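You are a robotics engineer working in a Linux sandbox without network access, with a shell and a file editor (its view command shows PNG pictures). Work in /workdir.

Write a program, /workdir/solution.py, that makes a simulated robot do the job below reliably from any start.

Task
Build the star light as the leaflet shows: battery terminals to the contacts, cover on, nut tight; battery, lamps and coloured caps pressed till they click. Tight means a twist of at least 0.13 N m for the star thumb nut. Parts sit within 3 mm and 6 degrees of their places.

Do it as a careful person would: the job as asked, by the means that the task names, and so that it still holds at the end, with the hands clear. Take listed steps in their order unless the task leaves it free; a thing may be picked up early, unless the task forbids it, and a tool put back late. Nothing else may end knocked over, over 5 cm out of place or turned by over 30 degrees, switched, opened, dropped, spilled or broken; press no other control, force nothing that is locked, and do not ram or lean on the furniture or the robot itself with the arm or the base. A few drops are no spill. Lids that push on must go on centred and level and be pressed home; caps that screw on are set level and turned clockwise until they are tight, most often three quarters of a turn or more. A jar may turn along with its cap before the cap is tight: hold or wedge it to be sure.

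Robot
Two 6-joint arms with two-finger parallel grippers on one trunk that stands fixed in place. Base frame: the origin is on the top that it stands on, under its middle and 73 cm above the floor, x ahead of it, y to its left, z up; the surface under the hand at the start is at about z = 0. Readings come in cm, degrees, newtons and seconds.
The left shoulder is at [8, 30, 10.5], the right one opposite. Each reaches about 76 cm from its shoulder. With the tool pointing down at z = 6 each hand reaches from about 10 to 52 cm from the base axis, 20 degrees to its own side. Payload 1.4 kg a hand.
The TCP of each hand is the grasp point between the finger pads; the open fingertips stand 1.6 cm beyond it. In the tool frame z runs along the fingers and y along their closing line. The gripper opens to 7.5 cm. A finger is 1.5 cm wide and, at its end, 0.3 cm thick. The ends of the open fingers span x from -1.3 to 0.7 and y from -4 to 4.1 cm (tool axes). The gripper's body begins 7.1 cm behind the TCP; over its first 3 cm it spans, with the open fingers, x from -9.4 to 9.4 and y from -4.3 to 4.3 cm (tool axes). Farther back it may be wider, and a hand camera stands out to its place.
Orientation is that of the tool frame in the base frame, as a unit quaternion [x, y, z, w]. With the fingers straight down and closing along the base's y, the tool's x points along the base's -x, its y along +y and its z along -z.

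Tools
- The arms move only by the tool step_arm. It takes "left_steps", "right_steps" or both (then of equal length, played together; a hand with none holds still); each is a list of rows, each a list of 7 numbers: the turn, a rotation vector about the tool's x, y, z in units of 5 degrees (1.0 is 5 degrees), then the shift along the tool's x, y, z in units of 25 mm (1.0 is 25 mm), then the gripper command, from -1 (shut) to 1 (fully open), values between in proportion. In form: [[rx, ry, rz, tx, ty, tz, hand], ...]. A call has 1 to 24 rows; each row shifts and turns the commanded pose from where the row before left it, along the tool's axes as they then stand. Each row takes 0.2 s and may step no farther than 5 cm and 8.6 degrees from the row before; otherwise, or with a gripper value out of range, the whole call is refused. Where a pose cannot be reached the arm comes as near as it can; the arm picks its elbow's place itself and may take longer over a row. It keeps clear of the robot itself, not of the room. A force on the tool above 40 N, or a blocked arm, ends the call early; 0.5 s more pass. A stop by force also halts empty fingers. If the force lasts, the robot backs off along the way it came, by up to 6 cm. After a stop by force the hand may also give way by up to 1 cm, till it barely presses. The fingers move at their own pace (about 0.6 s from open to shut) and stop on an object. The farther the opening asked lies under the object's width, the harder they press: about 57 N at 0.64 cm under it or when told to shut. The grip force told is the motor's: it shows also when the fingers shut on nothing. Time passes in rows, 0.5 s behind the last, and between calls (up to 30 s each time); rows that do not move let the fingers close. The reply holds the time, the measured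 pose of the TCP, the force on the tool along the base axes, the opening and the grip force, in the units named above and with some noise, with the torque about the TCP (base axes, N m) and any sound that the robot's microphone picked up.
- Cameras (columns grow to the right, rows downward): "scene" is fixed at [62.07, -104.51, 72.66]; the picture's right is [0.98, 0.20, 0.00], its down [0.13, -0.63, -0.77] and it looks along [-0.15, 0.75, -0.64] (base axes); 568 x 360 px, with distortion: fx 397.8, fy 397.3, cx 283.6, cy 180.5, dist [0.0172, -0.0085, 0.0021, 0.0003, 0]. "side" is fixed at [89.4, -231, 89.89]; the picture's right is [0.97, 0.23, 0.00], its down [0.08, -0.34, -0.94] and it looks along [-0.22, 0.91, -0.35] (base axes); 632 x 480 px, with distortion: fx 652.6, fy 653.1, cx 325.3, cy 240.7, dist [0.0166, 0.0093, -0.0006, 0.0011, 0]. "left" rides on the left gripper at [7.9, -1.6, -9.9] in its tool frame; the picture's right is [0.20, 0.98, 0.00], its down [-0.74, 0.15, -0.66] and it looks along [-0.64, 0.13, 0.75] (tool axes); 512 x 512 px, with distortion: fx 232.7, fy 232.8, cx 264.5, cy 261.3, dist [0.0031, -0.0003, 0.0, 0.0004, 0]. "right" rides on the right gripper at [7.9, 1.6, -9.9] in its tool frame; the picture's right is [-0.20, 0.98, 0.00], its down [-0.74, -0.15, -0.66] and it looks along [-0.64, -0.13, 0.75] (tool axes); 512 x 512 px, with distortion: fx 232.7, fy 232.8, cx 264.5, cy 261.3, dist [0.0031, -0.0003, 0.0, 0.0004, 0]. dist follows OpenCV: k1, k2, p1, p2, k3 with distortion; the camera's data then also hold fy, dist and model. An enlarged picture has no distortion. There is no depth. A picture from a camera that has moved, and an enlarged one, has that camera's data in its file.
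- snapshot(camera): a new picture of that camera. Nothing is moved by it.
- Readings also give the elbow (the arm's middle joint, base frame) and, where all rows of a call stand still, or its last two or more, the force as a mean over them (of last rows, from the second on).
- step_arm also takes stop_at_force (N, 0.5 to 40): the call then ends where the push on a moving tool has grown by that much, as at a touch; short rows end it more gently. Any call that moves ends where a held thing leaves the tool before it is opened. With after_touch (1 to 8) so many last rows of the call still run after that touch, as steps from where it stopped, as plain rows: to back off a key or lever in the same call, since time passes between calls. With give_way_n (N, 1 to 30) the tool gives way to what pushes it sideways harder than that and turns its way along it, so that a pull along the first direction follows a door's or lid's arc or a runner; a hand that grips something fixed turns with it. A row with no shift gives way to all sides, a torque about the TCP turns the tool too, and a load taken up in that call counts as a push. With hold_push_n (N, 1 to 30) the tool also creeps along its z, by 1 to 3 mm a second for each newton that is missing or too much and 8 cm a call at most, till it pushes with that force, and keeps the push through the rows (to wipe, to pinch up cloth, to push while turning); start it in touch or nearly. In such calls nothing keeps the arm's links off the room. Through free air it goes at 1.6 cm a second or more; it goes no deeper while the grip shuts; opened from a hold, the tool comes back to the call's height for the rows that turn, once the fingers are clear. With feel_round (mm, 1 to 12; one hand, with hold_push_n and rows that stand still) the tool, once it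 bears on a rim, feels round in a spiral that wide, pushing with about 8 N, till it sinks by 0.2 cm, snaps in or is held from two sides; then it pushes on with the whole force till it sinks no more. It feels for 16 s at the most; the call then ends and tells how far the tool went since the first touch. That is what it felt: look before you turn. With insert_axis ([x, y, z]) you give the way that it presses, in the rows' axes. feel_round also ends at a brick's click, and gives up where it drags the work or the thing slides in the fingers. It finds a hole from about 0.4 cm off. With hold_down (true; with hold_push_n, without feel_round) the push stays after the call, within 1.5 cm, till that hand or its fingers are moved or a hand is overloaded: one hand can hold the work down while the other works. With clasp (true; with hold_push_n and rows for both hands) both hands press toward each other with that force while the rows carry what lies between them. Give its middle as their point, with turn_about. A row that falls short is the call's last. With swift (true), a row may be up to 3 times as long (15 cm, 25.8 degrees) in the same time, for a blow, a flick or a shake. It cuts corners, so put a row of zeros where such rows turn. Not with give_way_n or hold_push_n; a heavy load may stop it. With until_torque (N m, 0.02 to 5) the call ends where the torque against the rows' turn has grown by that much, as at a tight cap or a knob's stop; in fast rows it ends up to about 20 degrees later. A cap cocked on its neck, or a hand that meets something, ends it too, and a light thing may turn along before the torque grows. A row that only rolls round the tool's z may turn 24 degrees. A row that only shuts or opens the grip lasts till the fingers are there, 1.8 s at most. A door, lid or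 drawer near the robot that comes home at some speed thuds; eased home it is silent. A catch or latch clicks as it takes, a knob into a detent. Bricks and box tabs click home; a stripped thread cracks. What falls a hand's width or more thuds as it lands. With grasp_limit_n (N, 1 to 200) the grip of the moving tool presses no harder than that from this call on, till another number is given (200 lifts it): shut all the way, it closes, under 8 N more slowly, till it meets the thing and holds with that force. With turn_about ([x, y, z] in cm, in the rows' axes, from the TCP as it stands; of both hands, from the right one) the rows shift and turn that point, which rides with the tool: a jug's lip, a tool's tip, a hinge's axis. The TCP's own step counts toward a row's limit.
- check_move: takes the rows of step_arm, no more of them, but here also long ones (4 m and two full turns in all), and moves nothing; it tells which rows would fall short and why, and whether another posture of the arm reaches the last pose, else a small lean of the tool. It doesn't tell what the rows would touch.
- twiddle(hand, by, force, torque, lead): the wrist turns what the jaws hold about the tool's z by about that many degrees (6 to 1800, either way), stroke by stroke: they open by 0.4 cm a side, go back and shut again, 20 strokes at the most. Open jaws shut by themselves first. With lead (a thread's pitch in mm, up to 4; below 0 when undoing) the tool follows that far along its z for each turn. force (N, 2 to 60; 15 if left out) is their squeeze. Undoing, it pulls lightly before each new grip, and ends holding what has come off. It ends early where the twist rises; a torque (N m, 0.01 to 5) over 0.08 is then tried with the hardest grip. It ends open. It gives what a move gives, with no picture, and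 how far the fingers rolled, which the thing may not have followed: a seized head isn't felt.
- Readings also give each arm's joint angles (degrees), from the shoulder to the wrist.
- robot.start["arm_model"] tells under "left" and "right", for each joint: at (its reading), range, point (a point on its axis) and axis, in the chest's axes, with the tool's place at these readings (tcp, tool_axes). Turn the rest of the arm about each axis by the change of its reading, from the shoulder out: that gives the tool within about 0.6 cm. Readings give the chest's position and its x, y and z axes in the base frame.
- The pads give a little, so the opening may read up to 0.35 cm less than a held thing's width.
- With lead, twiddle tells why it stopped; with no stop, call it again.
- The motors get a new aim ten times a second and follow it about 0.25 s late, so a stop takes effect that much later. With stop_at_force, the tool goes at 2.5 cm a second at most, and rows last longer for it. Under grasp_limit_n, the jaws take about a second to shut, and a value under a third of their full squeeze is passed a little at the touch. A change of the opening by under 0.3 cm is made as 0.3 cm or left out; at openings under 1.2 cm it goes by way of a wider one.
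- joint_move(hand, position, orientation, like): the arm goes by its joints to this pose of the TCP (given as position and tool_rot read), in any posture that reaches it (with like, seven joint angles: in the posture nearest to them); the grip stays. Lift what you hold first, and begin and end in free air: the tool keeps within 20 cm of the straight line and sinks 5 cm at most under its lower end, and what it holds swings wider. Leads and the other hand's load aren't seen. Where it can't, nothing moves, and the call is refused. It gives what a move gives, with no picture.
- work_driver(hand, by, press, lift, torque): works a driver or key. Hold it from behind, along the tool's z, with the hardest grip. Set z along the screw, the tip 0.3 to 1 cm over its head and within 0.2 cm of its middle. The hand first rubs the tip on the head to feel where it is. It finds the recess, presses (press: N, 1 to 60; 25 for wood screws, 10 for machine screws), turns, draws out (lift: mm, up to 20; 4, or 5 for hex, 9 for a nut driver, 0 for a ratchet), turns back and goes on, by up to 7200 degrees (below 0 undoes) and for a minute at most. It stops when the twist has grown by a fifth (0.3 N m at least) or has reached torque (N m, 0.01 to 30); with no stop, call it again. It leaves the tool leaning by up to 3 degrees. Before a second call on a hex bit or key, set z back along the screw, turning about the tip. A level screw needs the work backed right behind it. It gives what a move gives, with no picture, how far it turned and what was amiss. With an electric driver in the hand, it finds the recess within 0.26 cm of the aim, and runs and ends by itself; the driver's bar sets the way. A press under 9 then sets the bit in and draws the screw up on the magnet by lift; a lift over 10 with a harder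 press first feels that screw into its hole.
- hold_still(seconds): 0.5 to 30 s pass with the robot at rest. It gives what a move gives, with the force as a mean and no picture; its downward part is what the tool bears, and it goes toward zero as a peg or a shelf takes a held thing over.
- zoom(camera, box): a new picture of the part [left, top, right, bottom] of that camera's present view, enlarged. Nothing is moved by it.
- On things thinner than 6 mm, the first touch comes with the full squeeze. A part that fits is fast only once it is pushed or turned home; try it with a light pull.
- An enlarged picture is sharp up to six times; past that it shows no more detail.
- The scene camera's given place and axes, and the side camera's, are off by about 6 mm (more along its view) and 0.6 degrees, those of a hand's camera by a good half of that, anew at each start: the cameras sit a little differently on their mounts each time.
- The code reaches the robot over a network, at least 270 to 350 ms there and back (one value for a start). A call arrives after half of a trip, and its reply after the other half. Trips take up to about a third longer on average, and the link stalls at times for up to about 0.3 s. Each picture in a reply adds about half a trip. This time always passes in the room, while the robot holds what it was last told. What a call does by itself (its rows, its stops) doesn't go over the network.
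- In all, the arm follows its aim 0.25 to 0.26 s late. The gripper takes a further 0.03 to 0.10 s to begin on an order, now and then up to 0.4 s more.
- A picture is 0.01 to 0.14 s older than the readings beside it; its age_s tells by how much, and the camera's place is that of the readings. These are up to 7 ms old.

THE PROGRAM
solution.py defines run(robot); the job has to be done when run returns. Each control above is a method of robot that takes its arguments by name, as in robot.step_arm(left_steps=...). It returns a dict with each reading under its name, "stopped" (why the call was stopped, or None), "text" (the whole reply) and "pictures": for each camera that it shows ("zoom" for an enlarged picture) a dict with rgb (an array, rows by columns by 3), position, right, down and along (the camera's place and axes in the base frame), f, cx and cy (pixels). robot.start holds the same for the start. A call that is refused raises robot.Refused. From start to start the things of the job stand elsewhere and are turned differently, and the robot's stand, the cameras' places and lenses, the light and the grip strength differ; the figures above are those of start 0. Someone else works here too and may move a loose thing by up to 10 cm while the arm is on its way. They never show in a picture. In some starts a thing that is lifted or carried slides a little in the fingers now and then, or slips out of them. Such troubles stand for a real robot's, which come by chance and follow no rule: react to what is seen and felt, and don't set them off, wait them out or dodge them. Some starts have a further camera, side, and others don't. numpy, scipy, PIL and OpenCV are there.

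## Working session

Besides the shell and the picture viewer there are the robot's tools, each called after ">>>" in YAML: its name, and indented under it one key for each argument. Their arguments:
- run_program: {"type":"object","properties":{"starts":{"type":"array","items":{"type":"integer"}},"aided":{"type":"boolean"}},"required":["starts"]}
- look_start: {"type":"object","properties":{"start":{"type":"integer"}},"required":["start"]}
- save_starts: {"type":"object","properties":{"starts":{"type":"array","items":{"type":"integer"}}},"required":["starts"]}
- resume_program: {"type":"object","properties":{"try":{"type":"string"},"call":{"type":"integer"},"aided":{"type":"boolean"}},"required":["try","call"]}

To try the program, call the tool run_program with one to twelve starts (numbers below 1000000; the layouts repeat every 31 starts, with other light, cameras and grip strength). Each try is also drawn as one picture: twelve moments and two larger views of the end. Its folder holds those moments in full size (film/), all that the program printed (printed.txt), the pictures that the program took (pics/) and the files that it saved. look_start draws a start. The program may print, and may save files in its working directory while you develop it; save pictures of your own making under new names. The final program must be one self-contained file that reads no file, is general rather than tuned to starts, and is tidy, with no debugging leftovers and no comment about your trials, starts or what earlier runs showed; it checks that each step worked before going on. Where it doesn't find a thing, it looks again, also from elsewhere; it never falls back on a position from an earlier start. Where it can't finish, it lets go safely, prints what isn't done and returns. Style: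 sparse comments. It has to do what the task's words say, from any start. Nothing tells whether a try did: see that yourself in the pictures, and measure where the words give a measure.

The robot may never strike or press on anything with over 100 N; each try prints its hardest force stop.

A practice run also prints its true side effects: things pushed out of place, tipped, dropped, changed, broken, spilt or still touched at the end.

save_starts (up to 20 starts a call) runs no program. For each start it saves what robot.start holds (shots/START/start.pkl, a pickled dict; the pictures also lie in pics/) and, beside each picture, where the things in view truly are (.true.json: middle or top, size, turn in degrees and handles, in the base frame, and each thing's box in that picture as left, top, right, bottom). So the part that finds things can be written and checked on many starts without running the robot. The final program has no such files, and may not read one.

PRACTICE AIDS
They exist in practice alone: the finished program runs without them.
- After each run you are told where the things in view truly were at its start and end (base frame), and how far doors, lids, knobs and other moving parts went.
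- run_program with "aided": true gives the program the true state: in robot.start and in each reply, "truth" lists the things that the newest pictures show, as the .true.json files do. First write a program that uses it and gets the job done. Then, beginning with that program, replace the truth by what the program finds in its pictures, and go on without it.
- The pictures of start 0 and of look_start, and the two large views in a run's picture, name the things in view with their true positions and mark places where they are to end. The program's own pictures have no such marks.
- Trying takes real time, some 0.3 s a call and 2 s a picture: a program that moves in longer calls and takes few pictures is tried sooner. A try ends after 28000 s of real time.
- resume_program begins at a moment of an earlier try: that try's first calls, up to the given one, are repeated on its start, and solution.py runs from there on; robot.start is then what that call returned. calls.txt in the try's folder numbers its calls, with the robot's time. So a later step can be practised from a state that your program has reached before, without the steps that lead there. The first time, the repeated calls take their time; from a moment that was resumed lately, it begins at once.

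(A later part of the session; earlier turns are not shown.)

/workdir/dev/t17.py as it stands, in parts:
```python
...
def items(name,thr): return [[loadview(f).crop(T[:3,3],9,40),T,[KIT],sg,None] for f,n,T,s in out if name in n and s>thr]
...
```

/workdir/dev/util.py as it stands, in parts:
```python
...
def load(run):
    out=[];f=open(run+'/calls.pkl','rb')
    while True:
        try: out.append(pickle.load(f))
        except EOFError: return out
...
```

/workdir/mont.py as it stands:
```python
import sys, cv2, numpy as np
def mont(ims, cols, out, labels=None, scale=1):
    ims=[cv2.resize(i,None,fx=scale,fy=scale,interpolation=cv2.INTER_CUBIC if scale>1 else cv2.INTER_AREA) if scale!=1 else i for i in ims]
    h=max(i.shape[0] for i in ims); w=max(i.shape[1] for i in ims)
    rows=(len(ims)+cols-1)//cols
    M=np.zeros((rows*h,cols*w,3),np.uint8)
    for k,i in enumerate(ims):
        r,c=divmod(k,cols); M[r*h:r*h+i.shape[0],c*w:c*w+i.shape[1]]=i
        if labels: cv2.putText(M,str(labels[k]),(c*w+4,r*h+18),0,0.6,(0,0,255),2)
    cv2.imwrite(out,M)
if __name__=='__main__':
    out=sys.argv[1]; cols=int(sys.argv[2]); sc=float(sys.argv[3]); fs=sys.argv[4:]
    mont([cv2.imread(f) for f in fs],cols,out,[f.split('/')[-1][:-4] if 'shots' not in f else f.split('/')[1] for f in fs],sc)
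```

>>> run_program:
  starts: [51,58,48,46,44,38,42,47]

```text
start 51: the program ran to its end; ended at 1697 s after 952 calls; force stops 0; side effects: desk bag was pushed out of place; picture: runs/039_start51/film.png
truly, at the start (base frame, cm): star battery cover middle [21.1, -2.7, 2.1], turned -69.0 degrees; block battery middle [21.3, 9.9, 1.5], turned -57.0 degrees; star thumb nut middle [19.9, -12.8, 1.6], turned -132.0 degrees; push-in lamp middle [14.4, -10.2, 1.7], turned -61.0 degrees; red lamp cap middle [64.4, -28.8, 2.8], turned 166.0 degrees; push-in lamp middle [26.6, 10.4, 1.7], turned -55.0 degrees; green lamp cap middle [75.0, -45.9, 1.9], turned 48.0 degrees; push-in lamp middle [29.9, -4.4, 1.7], turned 28.0 degrees; yellow lamp cap middle [72.9, -32.6, 2.8], turned -81.0 degrees; push-in lamp middle [6.4, 0.1, 0.8], turned 156.0 degrees; blue lamp cap middle [56.5, -43.3, 2.8], turned -61.0 degrees; push-in lamp middle [17.6, -7.4, 1.7], turned -22.0 degrees; pink lamp cap middle [48.5, -42.3, 2.8], turned 161.0 degrees; kraft party bag middle [43.9, 21.7, 5.9]; star light case middle [43.6, -17.2, 3.3], turned -45.0 degrees; star light kit board middle [43.3, -17.5, 1.1], turned -45.0 degrees
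truly, at the end (base frame, cm): star battery cover middle [42.6, -18.2, 3.6], turned -44.0 degrees; block battery middle [42.0, -17.6, 3.4], turned -44.0 degrees; star thumb nut middle [44.6, -20.2, 5.5], turned -124.0 degrees; push-in lamp middle [50.5, -22.1, 4.2], turned -69.0 degrees; red lamp cap middle [48.7, -11.9, 4.8], turned 100.0 degrees; push-in lamp middle [38.5, -10.4, 4.2], turned 168.0 degrees; green lamp cap middle [50.5, -22.1, 4.8], turned 28.0 degrees; push-in lamp middle [48.7, -11.9, 4.2], turned -75.0 degrees; yellow lamp cap middle [41.3, -26.9, 4.8], turned 151.0 degrees; push-in lamp middle [41.3, -26.9, 4.2], turned -97.0 degrees; blue lamp cap middle [33.9, -19.7, 4.8], turned 22.0 degrees; push-in lamp middle [33.9, -19.7, 4.2], turned 123.0 degrees; pink lamp cap middle [38.5, -10.4, 4.8], turned 56.0 degrees; star light case middle [43.7, -17.1, 3.3], turned -44.0 degrees; star light kit board middle [43.4, -17.4, 1.1], turned -45.0 degrees; kraft party bag middle [32.8, 29.0, 5.9]
truly, parts that move: car drawer slides from 0 (shut) to 375 (open) mm: 0 at the start, 0 to 0 on the way, 0 at the end
trouble: the battery does not sit right
The star light is built.

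start 58: the program ran to its end; ended at 1556 s after 896 calls; force stops 0; side effects: none; picture: runs/039_start58/film.png
truly, at the start (base frame, cm): star battery cover middle [22.8, -5.0, 2.1], turned 50.0 degrees; block battery middle [17.5, -12.7, 1.8], turned 46.0 degrees; star thumb nut middle [16.0, -8.9, 1.6], turned 45.0 degrees; push-in lamp middle [33.3, 10.3, 0.8], turned 58.0 degrees; red lamp cap middle [57.6, -47.7, 2.8], turned 101.0 degrees; push-in lamp middle [21.1, 5.4, 1.7], turned -67.0 degrees; green lamp cap middle [65.3, -42.9, 2.8], turned 35.0 degrees; push-in lamp middle [19.1, 12.0, 0.8], turned -33.0 degrees; yellow lamp cap middle [48.6, -49.1, 2.8], turned -157.0 degrees; push-in lamp middle [37.6, 2.1, 1.7], turned 179.0 degrees; blue lamp cap middle [61.0, -26.4, 2.8], turned -144.0 degrees; push-in lamp middle [30.1, 16.6, 0.8], turned -110.0 degrees; pink lamp cap middle [57.8, -37.1, 2.8], turned 111.0 degrees; kraft party bag middle [42.8, 15.9, 5.9]; favour jar lid middle [54.1, 4.6, 8.1], turned 135.0 degrees; favour jar middle [54.1, 4.6, 4.3], turned 135.0 degrees
truly, at the end (base frame, cm): star battery cover middle [39.0, -21.7, 3.6], turned -46.0 degrees; block battery middle [38.4, -21.0, 3.4], turned -45.0 degrees; star thumb nut middle [41.0, -23.7, 5.5], turned -177.0 degrees; push-in lamp middle [35.1, -13.8, 4.2], turned -134.0 degrees; red lamp cap middle [45.3, -15.5, 4.8], turned 140.0 degrees; push-in lamp middle [45.3, -15.5, 4.2], turned -145.0 degrees; green lamp cap middle [46.9, -25.7, 4.8], turned 163.0 degrees; push-in lamp middle [30.4, -23.0, 4.2], turned -171.0 degrees; yellow lamp cap middle [37.6, -30.4, 4.8], turned 175.0 degrees; push-in lamp middle [46.9, -25.7, 4.2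], turned -116.0 degrees; blue lamp cap middle [30.4, -23.0, 4.8], turned 163.0 degrees; push-in lamp middle [37.6, -30.4, 4.2], turned -167.0 degrees; pink lamp cap middle [35.1, -13.8, 4.8], turned 59.0 degrees; star light case middle [40.1, -20.6, 3.3], turned -45.0 degrees; star light kit board middle [39.8, -21.0, 1.1], turned -45.0 degrees; favour box middle [6.8, 54.6, 3.3], turned 47.0 degrees
trouble: the lamp has moved
The star light is built.

start 48: the program ran to its end; ended at 1711 s after 967 calls; force stops 0; side effects: none; picture: runs/039_start48/film.png
truly, at the start (base frame, cm): star battery cover middle [23.8, -7.8, 2.1], turned -162.0 degrees; block battery middle [4.2, -14.1, 1.8], turned -78.0 degrees; star thumb nut middle [14.4, -6.3, 1.6], turned -164.0 degrees; push-in lamp middle [23.5, 7.5, 1.7], turned 52.0 degrees; red lamp cap middle [40.6, -49.1, 2.8], turned -91.0 degrees; push-in lamp middle [34.3, 3.0, 0.8], turned -65.0 degrees; green lamp cap middle [64.7, -41.7, 2.8], turned -113.0 degrees; push-in lamp middle [8.1, -5.6, 1.7], turned -104.0 degrees; yellow lamp cap middle [53.9, -45.9, 2.8], turned -89.0 degrees; push-in lamp middle [15.5, -11.9, 1.7], turned -74.0 degrees; blue lamp cap middle [68.6, -36.4, 2.8], turned -40.0 degrees; push-in lamp middle [8.9, -17.9, 1.7], turned 60.0 degrees; pink lamp cap middle [52.3, -35.6, 2.8], turned -135.0 degrees; kraft party bag middle [39.2, 12.4, 5.9]; favour jar lid middle [50.6, 1.1, 8.1], turned 135.0 degrees; favour jar middle [50.6, 1.1, 4.3], turned 135.0 degrees
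truly, at the end (base frame, cm): star battery cover middle [35.7, -25.5, 3.6], turned -46.0 degrees; block battery middle [35.0, -24.8, 3.4], turned -45.0 degrees; star thumb nut middle [37.6, -27.5, 5.5], turned -38.0 degrees; push-in lamp middle [43.5, -29.5, 4.2], turned -147.0 degrees; red lamp cap middle [41.9, -19.2, 4.8], turned 18.0 degrees; push-in lamp middle [41.9, -19.2, 4.2], turned 132.0 degrees; green lamp cap middle [43.5, -29.5, 4.8], turned 173.0 degrees; push-in lamp middle [31.7, -17.6, 4.2], turned 142.0 degrees; yellow lamp cap middle [34.3, -34.2, 4.8], turned 164.0 degrees; push-in lamp middle [34.3, -34.2, 4.2], turned -121.0 degrees; blue lamp cap middle [27.0, -26.9, 4.8], turned 20.0 degrees; push-in lamp middle [27.0, -26.9, 4.2], turned -176.0 degrees; pink lamp cap middle [31.7, -17.6, 4.8], turned 55.0 degrees; star light case middle [36.7, -24.4, 3.3], turned -45.0 degrees; star light kit board middle [36.3, -24.5, 1.1], turned -45.0 degrees; favour box middle [3.0, 51.4, 3.3], turned 48.0 degrees
trouble: the battery did not go in
trouble: the battery did not go in
The star light is built.

start 46: the program ran to its end; ended at 1541 s after 874 calls; force stops 0; side effects: none; picture: runs/039_start46/film.png
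truly, at the start (base frame, cm): star battery cover middle [25.4, 7.3, 2.1], turned -5.0 degrees; block battery middle [13.3, -5.1, 1.8], turned -104.0 degrees; star thumb nut middle [32.0, -1.1, 1.6], turned -69.0 degrees; push-in lamp middle [21.1, -5.7, 1.7], turned -14.0 degrees; red lamp cap middle [54.1, -48.9, 2.8], turned -59.0 degrees; push-in lamp middle [32.5, 14.5, 1.7], turned -54.0 degrees; green lamp cap middle [61.0, -19.6, 3.2], turned -45.0 degrees; push-in lamp middle [19.0, -9.3, 1.7], turned -117.0 degrees; yellow lamp cap middle [71.6, -35.0, 2.8], turned -92.0 degrees; push-in lamp middle [44.2, 11.2, 0.8], turned -132.0 degrees; blue lamp cap middle [53.9, -35.9, 2.8], turned 145.0 degrees; push-in lamp middle [35.6, 1.1, 1.7], turned -25.0 degrees; pink lamp cap middle [65.0, -36.6, 2.8], turned 47.0 degrees; kraft party bag middle [45.2, 22.3, 6.8]; star light case middle [43.6, -17.2, 3.3], turned -45.0 degrees; star light kit board middle [43.3, -17.5, 1.1], turned -45.0 degrees
truly, at the end (base frame, cm): star battery cover middle [42.6, -18.2, 3.6], turned -45.0 degrees; block battery middle [42.1, -17.6, 3.4], turned -44.0 degrees; star thumb nut middle [44.7, -20.2, 5.5], turned 48.0 degrees; push-in lamp middle [48.9, -11.9, 4.2], turned 50.0 degrees; red lamp cap middle [48.9, -11.9, 4.8], turned 31.0 degrees; push-in lamp middle [38.7, -10.4, 4.2], turned 158.0 degrees; green lamp cap middle [50.6, -22.1, 4.8], turned 4.0 degrees; push-in lamp middle [50.6, -22.1, 4.2], turned -169.0 degrees; yellow lamp cap middle [41.4, -26.9, 4.8], turned 170.0 degrees; push-in lamp middle [41.4, -26.9, 4.2], turned -106.0 degrees; blue lamp cap middle [34.1, -19.6, 4.8], turned 37.0 degrees; push-in lamp middle [34.1, -19.6, 4.2], turned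 -138.0 degrees; pink lamp cap middle [38.7, -10.4, 4.8], turned 151.0 degrees; star light case middle [43.8, -17.1, 3.3], turned -45.0 degrees; star light kit board middle [43.4, -17.4, 1.1], turned -45.0 degrees; favour box middle [10.5, 58.1, 3.3], turned 50.0 degrees
trouble: the lamp is not home
trouble: the pink cap slipped out
The star light is built.

start 44: the program ran to its end; ended at 1870 s after 1046 calls; force stops 0; side effects: none; picture: runs/039_start44/film.png
truly, at the start (base frame, cm): star battery cover middle [15.7, 0.4, 2.1], turned 131.0 degrees; block battery middle [11.6, -14.7, 1.8], turned 160.0 degrees; star thumb nut middle [23.8, -0.1, 1.6], turned 140.0 degrees; push-in lamp middle [20.2, -11.4, 1.7], turned -38.0 degrees; red lamp cap middle [74.0, -46.7, 1.9], turned 35.0 degrees; push-in lamp middle [25.2, -10.5, 1.7], turned -45.0 degrees; green lamp cap middle [60.5, -27.6, 2.8], turned -146.0 degrees; push-in lamp middle [15.0, -11.0, 1.7], turned -18.0 degrees; yellow lamp cap middle [53.4, -39.4, 2.8], turned -1.0 degrees; push-in lamp middle [21.4, -6.0, 1.7], turned 10.0 degrees; blue lamp cap middle [43.8, -44.0, 2.8], turned -61.0 degrees; push-in lamp middle [27.1, -4.7, 1.7], turned -6.0 degrees; pink lamp cap middle [69.2, -31.5, 2.8], turned 160.0 degrees; star light case middle [40.0, -20.8, 3.3], turned -45.0 degrees; star light kit board middle [39.8, -21.0, 1.1], turned -45.0 degrees; kraft party bag middle [42.8, 15.9, 5.9]
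truly, at the end (base frame, cm): star battery cover middle [38.8, -21.8, 3.6], turned -44.0 degrees; block battery middle [38.3, -21.2, 3.4], turned -44.0 degrees; star thumb nut middle [40.9, -23.7, 5.5], turned -79.0 degrees; push-in lamp middle [34.9, -14.0, 4.2], turned 151.0 degrees; red lamp cap middle [45.1, -15.5, 4.8], turned -124.0 degrees; push-in lamp middle [45.1, -15.5, 4.2], turned 102.0 degrees; green lamp cap middle [46.8, -25.7, 4.8], turned 165.0 degrees; push-in lamp middle [30.3, -23.2, 4.2], turned 162.0 degrees; yellow lamp cap middle [37.6, -30.5, 4.8], turned 80.0 degrees; push-in lamp middle [46.8, -25.7, 4.2], turned -93.0 degrees; blue lamp cap middle [30.3, -23.2, 4.8], turned 171.0 degrees; push-in lamp middle [37.6, -30.5, 4.2], turned -16.0 degrees; pink lamp cap middle [34.9, -14.0, 4.8], turned 39.0 degrees; star light case middle [40.0, -20.7, 3.3], turned -45.0 degrees; star light kit board middle [39.8, -21.0, 1.1], turned -45.0 degrees; favour jar lid middle [54.1, 4.6, 8.1], turned 135.0 degrees
trouble: the battery slipped out
trouble: the battery is not home
trouble: the battery did not click
trouble: the battery is not home
trouble: the battery does not sit right
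trouble: the lamp does not sit right
The star light is built.

start 38: the program ran to its end; ended at 1597 s after 888 calls; force stops 0; side effects: none; picture: runs/039_start38/film.png
truly, at the start (base frame, cm): star battery cover middle [20.0, 7.6, 2.0], turned -64.0 degrees; block battery middle [22.5, -4.2, 1.8], turned 49.0 degrees; star thumb nut middle [17.4, -12.6, 1.6], turned 95.0 degrees; push-in lamp middle [7.4, 0.8, 0.8], turned -49.0 degrees; red lamp cap middle [63.1, -45.4, 2.8], turned 158.0 degrees; push-in lamp middle [12.2, -8.4, 1.7], turned 126.0 degrees; green lamp cap middle [55.3, -33.3, 2.8], turned 83.0 degrees; push-in lamp middle [17.1, -3.8, 1.7], turned 59.0 degrees; yellow lamp cap middle [63.4, -32.8, 2.8], turned 121.0 degrees; push-in lamp middle [21.8, -10.5, 1.7], turned 30.0 degrees; blue lamp cap middle [70.9, -34.8, 2.8], turned 175.0 degrees; push-in lamp middle [26.1, 9.0, 1.7], turned -45.0 degrees; pink lamp cap middle [53.1, -43.2, 2.8], turned 29.0 degrees; star light case middle [43.6, -17.2, 3.3], turned -45.0 degrees; star light kit board middle [43.3, -17.5, 1.1], turned -45.0 degrees; kraft party bag middle [46.3, 19.4, 5.9]
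truly, at the end (base frame, cm): star battery cover middle [42.6, -18.2, 3.6], turned -44.0 degrees; block battery middle [42.1, -17.6, 3.4], turned -45.0 degrees; star thumb nut middle [44.7, -20.2, 5.5], turned 105.0 degrees; push-in lamp middle [41.5, -26.9, 4.2], turned 170.0 degrees; red lamp cap middle [48.9, -11.9, 4.8], turned 144.0 degrees; push-in lamp middle [38.7, -10.4, 4.2], turned 129.0 degrees; green lamp cap middle [50.6, -22.1, 4.8], turned 176.0 degrees; push-in lamp middle [48.9, -11.9, 4.2], turned -11.0 degrees; yellow lamp cap middle [41.5, -26.9, 4.8], turned 154.0 degrees; push-in lamp middle [34.1, -19.7, 4.2], turned 132.0 degrees; blue lamp cap middle [34.1, -19.7, 4.8], turned 71.0 degrees; push-in lamp middle [50.6, -22.1, 4.2], turned -168.0 degrees; pink lamp cap middle [38.7, -10.4, 4.8], turned 136.0 degrees; star light case middle [43.8, -17.1, 3.3], turned -44.0 degrees; star light kit board middle [43.4, -17.5, 1.1], turned -45.0 degrees; favour box middle [10.5, 58.1, 3.3], turned 50.0 degrees
truly, parts that move: car drawer slides from 0 (shut) to 375 (open) mm: 0 at the start, 0 to 0 on the way, 0 at the end
The star light is built.

start 42: the program crashed; ended at 3 s after 1 calls; force stops 0; side effects: none; picture: runs/039_start42/film.png
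truly, at the start (base frame, cm): star battery cover middle [26.4, 1.6, 2.1], turned -45.0 degrees; block battery middle [18.1, 6.7, 1.5], turned 11.0 degrees; star thumb nut middle [32.8, 15.1, 1.6], turned -141.0 degrees; push-in lamp middle [13.2, 2.4, 0.8], turned 115.0 degrees; red lamp cap middle [73.9, -40.2, 2.3], turned -9.0 degrees; push-in lamp middle [17.0, -7.5, 1.7], turned 6.0 degrees; green lamp cap middle [48.4, -41.9, 2.8], turned 81.0 degrees; push-in lamp middle [40.5, 13.4, 0.8], turned -129.0 degrees; yellow lamp cap middle [62.7, -28.1, 2.8], turned -19.0 degrees; push-in lamp middle [29.9, -6.2, 1.7], turned -73.0 degrees; blue lamp cap middle [56.8, -41.1, 2.8], turned 111.0 degrees; push-in lamp middle [30.2, 3.7, 1.7], turned -55.0 degrees; pink lamp cap middle [58.3, -48.2, 2.8], turned -140.0 degrees; kraft party bag middle [45.8, 23.3, 6.5]; star light case middle [43.6, -17.2, 3.3], turned -45.0 degrees; star light kit board middle [43.3, -17.5, 1.1], turned -45.0 degrees
truly, at the end (base frame, cm): star battery cover middle [26.4, 1.6, 2.1], turned -45.0 degrees; block battery middle [18.1, 6.7, 1.5], turned 11.0 degrees; star thumb nut middle [32.8, 15.1, 1.6], turned -141.0 degrees; push-in lamp middle [13.2, 2.4, 0.8], turned 115.0 degrees; red lamp cap middle [73.9, -40.2, 2.3], turned -9.0 degrees; push-in lamp middle [17.0, -7.5, 1.7], turned 6.0 degrees; green lamp cap middle [48.4, -41.9, 2.8], turned 81.0 degrees; push-in lamp middle [40.5, 13.4, 0.8], turned -129.0 degrees; yellow lamp cap middle [62.7, -28.1, 2.8], turned -19.0 degrees; push-in lamp middle [29.9, -6.2, 1.7], turned -73.0 degrees; blue lamp cap middle [56.8, -41.1, 2.8], turned 111.0 degrees; push-in lamp middle [30.2, 3.7, 1.7], turned -55.0 degrees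; pink lamp cap middle [58.3, -48.2, 2.8], turned -140.0 degrees; star light case middle [43.6, -17.2, 3.3], turned -45.0 degrees; star light kit board middle [43.3, -17.5, 1.1], turned -45.0 degrees; basket middle [0.3, 56.1, 8.3], turned 44.0 degrees
Traceback (most recent call last):
  File "/workdir/dev/core.py", line 2075, in run
    builder.build()
    ~~~~~~~~~~~~~^^
  File "/workdir/dev/core.py", line 2047, in build
    self.calibrate()
    ~~~~~~~~~~~~~~^^
  File "/workdir/dev/core.py", line 1290, in calibrate
    q = choices[np.argmax(novelty - 0.6 * effort(choices, arm.q))]
                ~~~~~~~~~^^^^^^^^^^^^^^^^^^^^^^^^^^^^^^^^^^^^^^^^
ValueError: attempt to get argmax of an empty sequence

During handling of the above exception, another exception occurred:

Traceback (most recent call last):
  File "solution.py", line 5, in run
    core.run(Rec(robot))
    ~~~~~~~~^^^^^^^^^^^^
  File "/workdir/dev/core.py", line 2079, in run
    builder.withdraw()
    ~~~~~~~~~~~~~~~~^^
  File "/workdir/dev/core.py", line 2063, in withdraw
    return self.travel(arm.tool(self.perches[effort(self.perches, arm.q).argmin()]))
                                             ~~~~~~~~~~~~~~~~~~~~~~~~~~~~~~~~~~^^
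ValueError: attempt to get argmin of an empty sequence

start 47: the program ran to its end; ended at 1517 s after 869 calls; force stops 0; side effects: none; picture: runs/039_start47/film.png
truly, at the start (base frame, cm): star battery cover middle [16.6, -14.4, 1.9], turned 43.0 degrees; block battery middle [22.1, -5.2, 1.8], turned 168.0 degrees; star thumb nut middle [18.1, 3.0, 1.6], turned -168.0 degrees; push-in lamp middle [11.4, -7.2, 1.7], turned -8.0 degrees; red lamp cap middle [70.4, -48.5, 1.9], turned 4.0 degrees; push-in lamp middle [41.3, 12.7, 0.8], turned -153.0 degrees; green lamp cap middle [61.0, -19.6, 3.2], turned -45.0 degrees; push-in lamp middle [26.4, 11.5, 1.7], turned 32.0 degrees; yellow lamp cap middle [60.8, -32.1, 2.8], turned 155.0 degrees; push-in lamp middle [24.5, 5.0, 1.7], turned 21.0 degrees; blue lamp cap middle [72.2, -27.5, 2.8], turned -157.0 degrees; push-in lamp middle [21.4, 8.0, 1.7], turned -129.0 degrees; pink lamp cap middle [54.5, -49.3, 2.8], turned -179.0 degrees; star light case middle [43.6, -17.2, 3.3], turned -45.0 degrees; star light kit board middle [43.3, -17.5, 1.1], turned -45.0 degrees; kraft party bag middle [46.3, 19.4, 5.9]
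truly, at the end (base frame, cm): star battery cover middle [42.6, -18.3, 3.6], turned -45.0 degrees; block battery middle [42.1, -17.6, 3.4], turned -44.0 degrees; star thumb nut middle [44.7, -20.2, 5.5], turned -45.0 degrees; push-in lamp middle [50.6, -22.2, 4.2], turned -79.0 degrees; red lamp cap middle [48.9, -12.0, 4.8], turned -117.0 degrees; push-in lamp middle [38.6, -10.5, 4.2], turned 1.0 degrees; green lamp cap middle [50.6, -22.2, 4.8], turned -81.0 degrees; push-in lamp middle [41.4, -27.0, 4.2], turned 3.0 degrees; yellow lamp cap middle [41.4, -27.0, 4.8], turned -165.0 degrees; push-in lamp middle [34.1, -19.7, 4.2], turned 162.0 degrees; blue lamp cap middle [34.1, -19.7, 4.8], turned 40.0 degrees; push-in lamp middle [48.9, -12.0, 4.2], turned 135.0 degrees; pink lamp cap middle [38.6, -10.5, 4.8], turned 57.0 degrees; star light case middle [43.8, -17.2, 3.3], turned -44.0 degrees; star light kit board middle [43.4, -17.5, 1.1], turned -45.0 degrees; favour box middle [10.5, 58.1, 3.3], turned 50.0 degrees
truly, parts that move: car drawer slides from 0 (shut) to 375 (open) mm: 0 at the start, 0 to 0 on the way, 0 at the end
The star light is built.
```

```bash
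cd /workdir; head -12 runs/039_start51/calls.txt | cut -c1-250; head -5 runs/039_start42/calls.txt | cut -c1-250; python3 mont.py m.png 2 1.3 runs/039_start51/pics/000_scene.png runs/039_start51/pics/000_left.png runs/039_start42/pics/000_scene.png runs/039_start42/pics/000_left.png; ls runs/039_start51/film runs/039_start42/pics
```

```text
1 2.7 s step_arm
2 6.5 s step_arm
3 9.7 s step_arm
4 10.0 s snapshot
5 15.5 s step_arm
6 16.8 s hold_still
7 17.2 s snapshot
8 23.3 s step_arm
9 25.2 s step_arm
10 26.5 s hold_still
11 26.9 s snapshot
12 30.5 s step_arm
1 2.9 s step_arm
runs/039_start42/pics:
000_left.json
000_left.png
000_right.json
000_right.png
000_scene.json
000_scene.png
000_side.json
000_side.png

runs/039_start51/film:
00_0s.png
01_51s.png
02_98s.png
03_171s.png
04_263s.png
05_403s.png
06_561s.png
07_779s.png
08_961s.png
09_1183s.png
10_1385s.png
11_1697s.png
```

View /workdir/m.png

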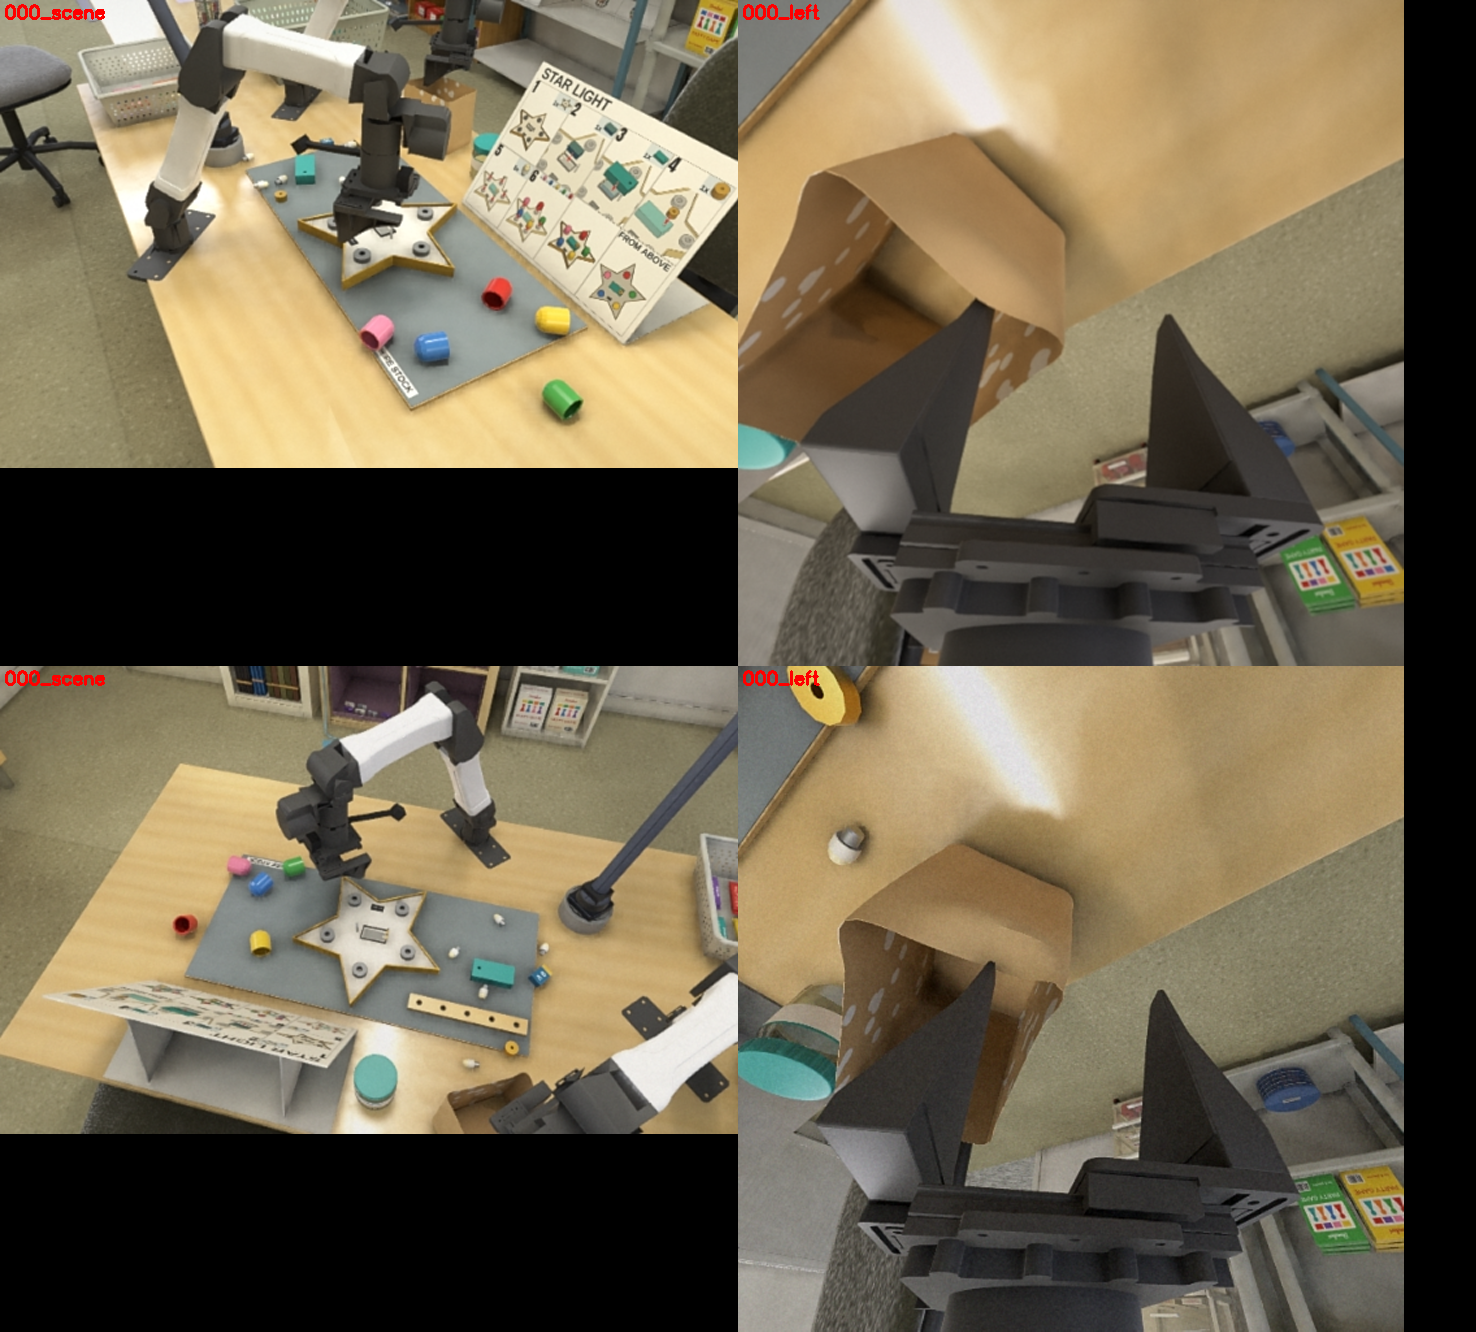

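```bash
cd /workdir; ls runs/039_start51/pics | head -20 | tr '\n' ' '; python3 - <<'EOF'
import sys; sys.path.insert(0,'/workdir/dev')
from util import *
for r in ('039_start51','039_start42','039_start46','038_start20'):
    c=load('/workdir/runs/'+r)
    for x in c[:2]:
        print(r,x[0],x[1],{k:v for k,v in x[3].items() if k.startswith('left') and k[5:] in('position','ft_force','joint angles','grip_width')},x[3].get('stopped'),x[3].get('heard'))
    print(np.array(c[1][2]['left_steps']).round(2)[:,:6])
EOF
python3 mont.py m.png 2 1.0 runs/039_start51/film/00_0s.png runs/039_start51/film/01_51s.png runs/039_start51/pics/004_scene.png runs/039_start51/film/11_1697s.png
```

```text
000_left.json 000_left.png 000_right.json 000_right.png 000_scene.json 000_scene.png 000_side.json 000_side.png 005_scene.json 005_scene.png 009_right.json 009_right.png 014_right.json 014_right.png 018_right.json 018_right.png 022_right.json 022_right.png 026_right.json 026_right.png 039_start51 0 start {'left_position': [39.9, 29.7, 12.51], 'left_ft_force': [-0.4, 0.7, 0.3], 'left_grip_width': 7.5, 'left_joint angles': [0.2, 24.6, 0.0, 74.4, 80.6, 89.6, 0.8]} None None
039_start51 1 step_arm {'left_position': [31.36, 51.0, 23.75], 'left_ft_force': [2.6, 1.8, 3.2], 'left_grip_width': 7.5, 'left_joint angles': [-39.5, -0.2, 0.0, 80.7, 70.3, 90.2, -0.2]} None None
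[[ 0.   -0.    0.   -0.01 -0.01 -0.69]
 [ 0.02 -1.16  0.01 -0.01 -0.01 -1.18]
 [ 0.02 -1.36  0.01 -0.16 -0.01 -1.49]
 [-0.11 -1.2  -0.4  -0.23  0.51 -1.02]
 [-0.51 -0.43 -1.33  0.09  1.72 -0.1 ]
 [-0.56 -0.43 -1.32  0.1   1.72 -0.1 ]
 [-0.62 -0.43 -1.3   0.11  1.72 -0.1 ]
 [-0.67 -0.43 -1.28  0.12  1.72 -0.1 ]
 [-0.57 -0.34 -1.01  0.09  1.38 -0.08]
 [-0.3  -0.17 -0.5   0.03  0.69 -0.03]]
039_start42 0 start {'left_position': [39.96, 29.7, 13.32], 'left_ft_force': [-1.3, -0.2, -0.1], 'left_grip_width': 7.5, 'left_joint angles': [0.3, 24.9, 0.0, 72.2, 82.5, 89.6, 0.8]} None None
039_start42 1 step_arm {'left_position': [31.18, 51.2, 23.79], 'left_ft_force': [3.3, 2.5, 2.4], 'left_grip_width': 7.5, 'left_joint angles': [-39.9, -0.2, 0.0, 80.6, 70.5, 90.6, 0.6]} None None
[[ 0.   -0.21  0.   -0.   -0.   -0.59]
 [ 0.01 -0.93  0.01 -0.03 -0.01 -1.08]
 [ 0.02 -1.38  0.01 -0.14 -0.01 -1.31]
 [ 0.02 -1.38  0.01 -0.3  -0.01 -1.28]
 [-0.44 -0.4  -1.11  0.04  1.44 -0.13]
 [-0.51 -0.32 -1.18  0.1   1.55 -0.05]
 [-0.55 -0.32 -1.17  0.11  1.55 -0.04]
 [-0.58 -0.32 -1.16  0.12  1.55 -0.04]
 [-0.62 -0.32 -1.15  0.13  1.55 -0.04]
 [-0.52 -0.25 -0.91  0.1   1.24 -0.03]
 [-0.27 -0.13 -0.45  0.04  0.62 -0.01]]
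039_start46 0 start {'left_position': [39.94, 29.69, 12.96], 'left_ft_force': [-0.5, 0.8, -0.7], 'left_grip_width': 7.51, 'left_joint angles': [0.2, 24.8, 0.0, 73.2, 81.6, 89.6, 0.7]} None None
039_start46 1 step_arm {'left_position': [31.38, 51.17, 23.84], 'left_ft_force': [3.4, 1.9, 2.3], 'left_grip_width': 7.51, 'left_joint angles': [-39.9, 0.1, 0.0, 80.1, 70.6, 90.0, 0.6]} None None
[[ 0.   -0.11  0.   -0.   -0.   -0.68]
 [ 0.02 -1.23  0.01 -0.02 -0.01 -1.18]
 [ 0.02 -1.37  0.01 -0.18 -0.01 -1.49]
 [-0.11 -1.21 -0.39 -0.24  0.49 -1.03]
 [-0.53 -0.4  -1.33  0.1   1.73 -0.08]
 [-0.58 -0.4  -1.32  0.11  1.73 -0.08]
 [-0.62 -0.4  -1.3   0.13  1.73 -0.07]
 [-0.67 -0.39 -1.29  0.14  1.73 -0.07]
 [-0.57 -0.31 -1.02  0.1   1.38 -0.05]
 [-0.3  -0.16 -0.5   0.04  0.69 -0.02]]
038_start20 0 start {'left_position': [39.91, 29.7, 12.5], 'left_ft_force': [-0.5, -1.0, 0.1], 'left_grip_width': 7.49, 'left_joint angles': [0.2, 24.7, 0.0, 74.4, 80.6, 89.6, 0.8]} None None
038_start20 1 step_arm {'left_position': [31.4, 51.21, 23.82], 'left_ft_force': [3.4, 2.4, 3.0], 'left_grip_width': 7.49, 'left_joint angles': [-39.9, 0.3, 0.0, 80.0, 70.6, 89.7, -0.5]} None None
[[ 0.    0.    0.   -0.   -0.01 -0.69]
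 [ 0.02 -1.16  0.01 -0.01 -0.01 -1.18]
 [ 0.02 -1.36  0.01 -0.16 -0.01 -1.49]
 [-0.11 -1.2  -0.4  -0.23  0.51 -1.02]
 [-0.51 -0.44 -1.33  0.09  1.72 -0.11]
 [-0.56 -0.43 -1.32  0.1   1.72 -0.1 ]
 [-0.61 -0.43 -1.3   0.11  1.72 -0.1 ]
 [-0.67 -0.43 -1.28  0.12  1.72 -0.1 ]
 [-0.57 -0.34 -1.01  0.09  1.38 -0.08]
 [-0.3  -0.17 -0.5   0.03  0.69 -0.03]][ WARN:0@0.025] global loadsave.cpp:275 findDecoder imread_('runs/039_start51/pics/004_scene.png'): can't open/read file: check file path/integrity
Traceback (most recent call last):
  File "/workdir/mont.py", line 13, in <module>
    mont([cv2.imread(f) for f in fs],cols,out,[f.split('/')[-1][:-4] if 'shots' not in f else f.split('/')[1] for f in fs],sc)
    ~~~~^^^^^^^^^^^^^^^^^^^^^^^^^^^^^^^^^^^^^^^^^^^^^^^^^^^^^^^^^^^^^^^^^^^^^^^^^^^^^^^^^^^^^^^^^^^^^^^^^^^^^^^^^^^^^^^^^^^^^^
  File "/workdir/mont.py", line 4, in mont
    h=max(i.shape[0] for i in ims); w=max(i.shape[1] for i in ims)
  File "/workdir/mont.py", line 4, in <genexpr>
    h=max(i.shape[0] for i in ims); w=max(i.shape[1] for i in ims)
          ^^^^^^^
AttributeError: 'NoneType' object has no attribute 'shape'
```

```bash
cd /workdir; python3 mont.py m.png 2 1.2 runs/039_start51/pics/000_scene.png runs/039_start51/pics/005_scene.png runs/039_start51/film/00_0s.png runs/039_start51/film/01_51s.png; grep -h "kraft" shots/*/pics/000_left.true.json | head -2 | cut -c1-600; ls shots/0 shots/0/pics
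```

```text
{"time_s": 0.0, "things": [{"name": "star battery cover", "centre": [17.3, -11.6, 2.1], "size": [8.0, 4.0, 2.3], "yaw": -49.0, "tilt": 0, "foot_top_z": [0.9, 3.2]}, {"name": "block battery", "centre": [11.7, -1.4, 1.8], "size": [4.8, 2.6, 1.7], "yaw": 172.0, "tilt": 0, "foot_top_z": [0.9, 2.6]}, {"name": "star thumb nut", "centre": [27.4, 8.8, 1.6], "size": [2.4, 2.4, 1.4], "yaw": 165.0, "tilt": 0, "foot_top_z": [0.9, 2.3]}, {"name": "push-in lamp", "centre": [25.6, 4.4, 1.7], "size": [1.6, 1.6, 3.0], "yaw": -118.0, "tilt": 90, "foot_top_z": [0.7, 2.6]}, {"name": "red lamp cap", "centre": [60.
{"time_s": 0.0, "things": [{"name": "star battery cover", "centre": [25.5, 4.0, 2.1], "size": [8.0, 4.0, 2.3], "yaw": 128.0, "tilt": 0, "foot_top_z": [0.9, 3.2]}, {"name": "block battery", "centre": [15.8, -4.7, 1.8], "size": [4.8, 2.6, 1.7], "yaw": -141.0, "tilt": 0, "foot_top_z": [0.9, 2.6]}, {"name": "star thumb nut", "centre": [18.0, -13.3, 1.6], "size": [2.4, 2.4, 1.4], "yaw": 26.0, "tilt": 0, "foot_top_z": [0.9, 2.3]}, {"name": "push-in lamp", "centre": [20.5, -1.1, 1.7], "size": [1.6, 1.6, 3.0], "yaw": -64.0, "tilt": 90, "foot_top_z": [0.9, 2.5]}, {"name": "red lamp cap", "centre": [50.
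shots/0:
pics
start.pkl

shots/0/pics:
000_left.json
000_left.png
000_left.true.json
000_right.json
000_right.png
000_right.true.json
000_scene.json
000_scene.png
000_scene.true.json
000_side.json
000_side.png
000_side.true.json
```

View /workdir/m.png

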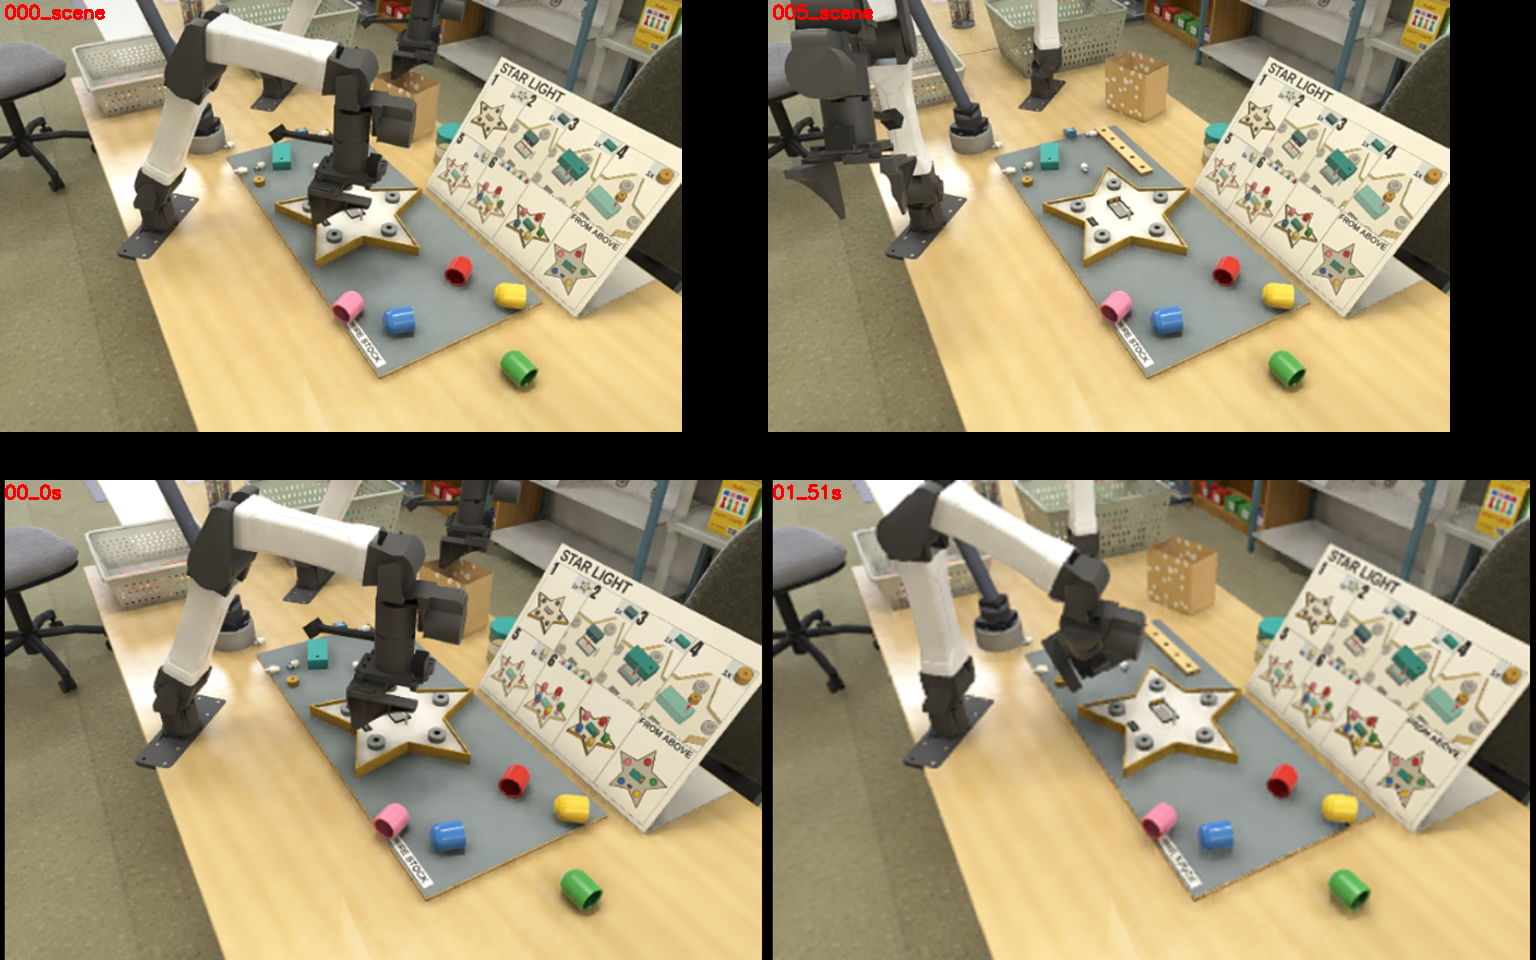

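```bash
cd /workdir; python3 - <<'EOF'
import json,glob,pickle
for n in range(31):
    b=None
    for f in glob.glob(f'shots/{n}/pics/*.true.json'):
        for t in json.load(open(f))['things']:
            if 'kraft' in t['name']: b=t
    try: s=pickle.load(open(f'shots/{n}/start.pkl','rb'))
    except Exception: continue
    print(n,s['left_position'],s['left_ft_force'],b and {k:v for k,v in b.items() if k not in('name','box')})
EOF
```

```text
0 [39.91, 29.66, 13.31] [-1.3, -0.6, 0.3] {'centre': [46.0, 20.3, 6.0], 'corners': [[42.2, 27.4, 9.8], [38.3, 20.0, 6.6], [49.3, 13.1, 13.2], [53.9, 20.9, 0.6]], 'top_z': 13.5}
1 [39.94, 29.65, 13.38] [-0.9, 0.2, -0.2] {'centre': [45.8, 23.3, 6.5], 'corners': [[39.7, 28.7, 11.4], [38.3, 20.8, 11.5], [51.9, 17.8, 1.2], [53.5, 26.2, 1.4]], 'top_z': 14.4}
2 [39.75, 29.68, 13.37] [0.2, 0.2, -0.1] {'centre': [45.9, 20.3, 6.0], 'corners': [[42.4, 27.4, 6.6], [38.2, 20.0, 5.0], [49.2, 13.1, 13.2], [53.8, 20.8, 0.4]], 'top_z': 13.4}
3 [39.97, 29.7, 12.51] [-1.3, -0.1, -0.1] {'centre': [45.4, 23.2, 5.9], 'corners': [[40.4, 29.2, 3.4], [37.9, 21.0, 1.7], [50.4, 17.2, 13.1], [52.9, 25.4, 0.1]], 'top_z': 13.1}
4 [39.93, 29.65, 13.14] [0.7, 0.0, 0.1] {'centre': [44.4, 21.4, 5.9], 'corners': [[41.3, 28.5, 6.6], [36.6, 21.4, 1.7], [47.5, 14.3, 13.1], [52.2, 21.4, 0.1]], 'top_z': 13.1}
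6 [40.0, 29.67, 12.38] [-0.6, 0.7, 0.2] {'centre': [45.6, 22.7, 6.2], 'corners': [[40.9, 28.9, 8.2], [38.0, 21.1, 8.2], [50.5, 16.4, 0.7], [53.5, 24.4, 0.8]], 'top_z': 13.7}
7 [30.88, 29.65, 13.07] [0.2, -0.8, 0.7] {'centre': [46.3, 19.4, 5.9], 'corners': [[44.7, 27.0, 0.1], [38.7, 21.0, 13.1], [47.9, 11.8, 13.1], [53.9, 17.8, 3.4]], 'top_z': 13.1}
8 [30.87, 29.72, 12.78] [-1.5, 0.1, -0.4] {'centre': [46.3, 19.4, 5.9], 'corners': [[44.7, 27.0, 0.1], [38.7, 21.0, 13.1], [47.9, 11.8, 13.1], [53.9, 17.8, 3.4]], 'top_z': 13.1}
9 [39.9, 29.69, 12.4] [0.0, 0.0, -0.4] {'centre': [45.5, 22.3, 5.9], 'corners': [[41.5, 28.9, 3.4], [37.8, 21.3, 3.4], [49.6, 15.7, 13.1], [53.2, 23.3, 6.6]], 'top_z': 13.1}
10 [39.98, 29.68, 13.58] [-1.0, -0.9, -0.9] {'centre': [45.5, 22.9, 6.5], 'corners': [[39.7, 28.9, 13.0], [37.6, 21.2, 13.1], [51.0, 16.8, 1.3], [53.5, 25.0, 1.5]], 'top_z': 14.4}
11 [39.98, 29.65, 13.29] [-0.6, -0.4, 0.2] {'centre': [45.8, 23.2, 6.5], 'corners': [[39.8, 28.8, 11.4], [38.3, 20.8, 11.5], [51.8, 17.7, 1.2], [53.6, 26.0, 1.4]], 'top_z': 14.4}
12 [39.96, 29.67, 12.72] [-0.8, -0.3, -0.9] {'centre': [45.4, 22.3, 5.9], 'corners': [[41.3, 28.9, 6.6], [37.7, 21.2, 0.1], [49.5, 15.7, 13.1], [53.1, 23.5, 0.1]], 'top_z': 13.1}
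13 [39.96, 29.73, 13.48] [-1.5, -0.5, -0.3] {'centre': [42.8, 15.9, 5.9], 'corners': [[41.2, 23.5, 0.1], [35.2, 17.5, 13.1], [44.4, 8.3, 13.1], [50.4, 14.3, 3.4]], 'top_z': 13.1}
14 [39.91, 29.65, 13.2] [-0.5, -0.5, -0.3] {'centre': [45.7, 23.1, 6.5], 'corners': [[39.8, 28.7, 11.4], [38.2, 20.8, 11.5], [51.7, 17.5, 1.2], [53.6, 25.8, 1.4]], 'top_z': 14.4}
15 [30.84, 29.68, 12.94] [-0.1, -0.3, 0.1] {'centre': [46.3, 19.4, 5.9], 'corners': [[44.7, 27.0, 0.1], [38.7, 21.0, 13.1], [47.9, 11.8, 13.1], [53.9, 17.8, 3.4]], 'top_z': 13.1}
16 [30.8, 29.69, 12.39] [0.1, -0.7, -0.5] {'centre': [46.3, 19.4, 5.9], 'corners': [[44.7, 27.0, 0.1], [38.7, 21.0, 13.1], [47.9, 11.8, 13.1], [53.9, 17.8, 3.4]], 'top_z': 13.1}
17 [39.89, 29.71, 13.4] [-0.5, -0.9, -0.8] {'centre': [39.2, 12.4, 5.9], 'corners': [[37.7, 20.0, 0.1], [31.6, 14.0, 13.1], [40.8, 4.8, 13.1], [46.8, 10.8, 3.4]], 'top_z': 13.1}
18 [39.99, 29.68, 12.95] [0.1, -0.6, -0.3] {'centre': [45.2, 22.0, 6.9], 'corners': [[40.3, 28.8, 11.3], [36.8, 21.9, 12.9], [50.1, 15.0, 2.2], [53.7, 22.7, 2.4]], 'top_z': 15.2}
19 [30.83, 29.66, 12.48] [-0.9, -0.2, -0.1] {'centre': [46.3, 19.4, 5.9], 'corners': [[44.7, 27.0, 0.1], [38.7, 21.0, 13.1], [47.9, 11.8, 13.1], [53.9, 17.8, 3.4]], 'top_z': 13.1}
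20 [39.91, 29.7, 12.5] [-0.5, -1.0, 0.1] {'centre': [43.3, 20.9, 5.9], 'corners': [[41.8, 28.5, 0.1], [35.7, 22.5, 9.9], [44.9, 13.3, 13.1], [50.9, 19.3, 3.4]], 'top_z': 13.1}
21 [39.93, 29.67, 13.34] [-0.7, -0.4, 0.0] {'centre': [45.7, 23.2, 6.5], 'corners': [[39.5, 28.7, 13.0], [38.1, 20.9, 11.5], [51.6, 17.6, 1.2], [53.5, 25.9, 1.5]], 'top_z': 14.4}
22 [40.01, 29.71, 12.4] [-0.2, 0.0, -0.2] {'centre': [45.1, 22.5, 5.9], 'corners': [[40.9, 29.0, 3.3], [37.5, 21.2, 3.4], [49.4, 15.9, 13.1], [52.8, 23.7, 0.1]], 'top_z': 13.1}
23 [39.98, 29.67, 12.67] [-0.3, -0.2, -0.6] {'centre': [45.4, 22.8, 6.5], 'corners': [[40.3, 28.9, 9.8], [37.5, 21.4, 11.5], [50.6, 16.5, 1.3], [53.4, 24.5, 1.4]], 'top_z': 14.3}
24 [40.01, 29.66, 13.31] [-0.3, -0.5, 0.4] {'centre': [45.7, 22.6, 6.7], 'corners': [[39.9, 28.7, 13.0], [37.6, 21.4, 13.0], [51.2, 16.3, 1.8], [54.0, 24.3, 2.0]], 'top_z': 14.9}
25 [39.95, 29.68, 13.54] [-0.4, 0.0, -0.8] {'centre': [46.0, 20.9, 5.9], 'corners': [[41.8, 27.5, 8.2], [38.4, 19.7, 3.3], [50.1, 14.1, 13.1], [53.7, 22.1, 0.3]], 'top_z': 13.3}
26 [39.99, 29.65, 13.37] [-0.6, -0.8, -0.2] {'centre': [45.6, 23.0, 6.7], 'corners': [[39.5, 28.8, 13.0], [37.6, 21.1, 13.0], [51.4, 17.0, 1.6], [53.6, 25.2, 1.8]], 'top_z': 14.7}
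27 [39.92, 29.73, 13.35] [-1.3, 0.1, -0.2] {'centre': [42.8, 15.9, 5.9], 'corners': [[41.2, 23.5, 0.1], [35.2, 17.5, 13.1], [44.4, 8.3, 13.1], [50.4, 14.3, 3.4]], 'top_z': 13.1}
28 [39.95, 29.68, 12.48] [-0.3, -0.4, -0.7] {'centre': [42.8, 15.9, 5.9], 'corners': [[41.2, 23.5, 0.1], [35.2, 17.5, 13.1], [44.4, 8.3, 13.1], [50.4, 14.3, 3.4]], 'top_z': 13.1}
29 [30.83, 29.72, 12.9] [0.5, -0.5, 0.4] {'centre': [46.3, 19.4, 5.9], 'corners': [[44.7, 27.0, 0.1], [38.7, 21.0, 13.1], [47.9, 11.8, 13.1], [53.9, 17.8, 3.4]], 'top_z': 13.1}
30 [39.9, 29.65, 12.54] [-1.2, -0.7, -0.2] {'centre': [44.8, 22.8, 5.9], 'corners': [[40.4, 29.2, 3.4], [37.2, 21.3, 3.4], [49.3, 16.4, 11.5], [52.4, 24.3, 13.1]], 'top_z': 13.1}
```

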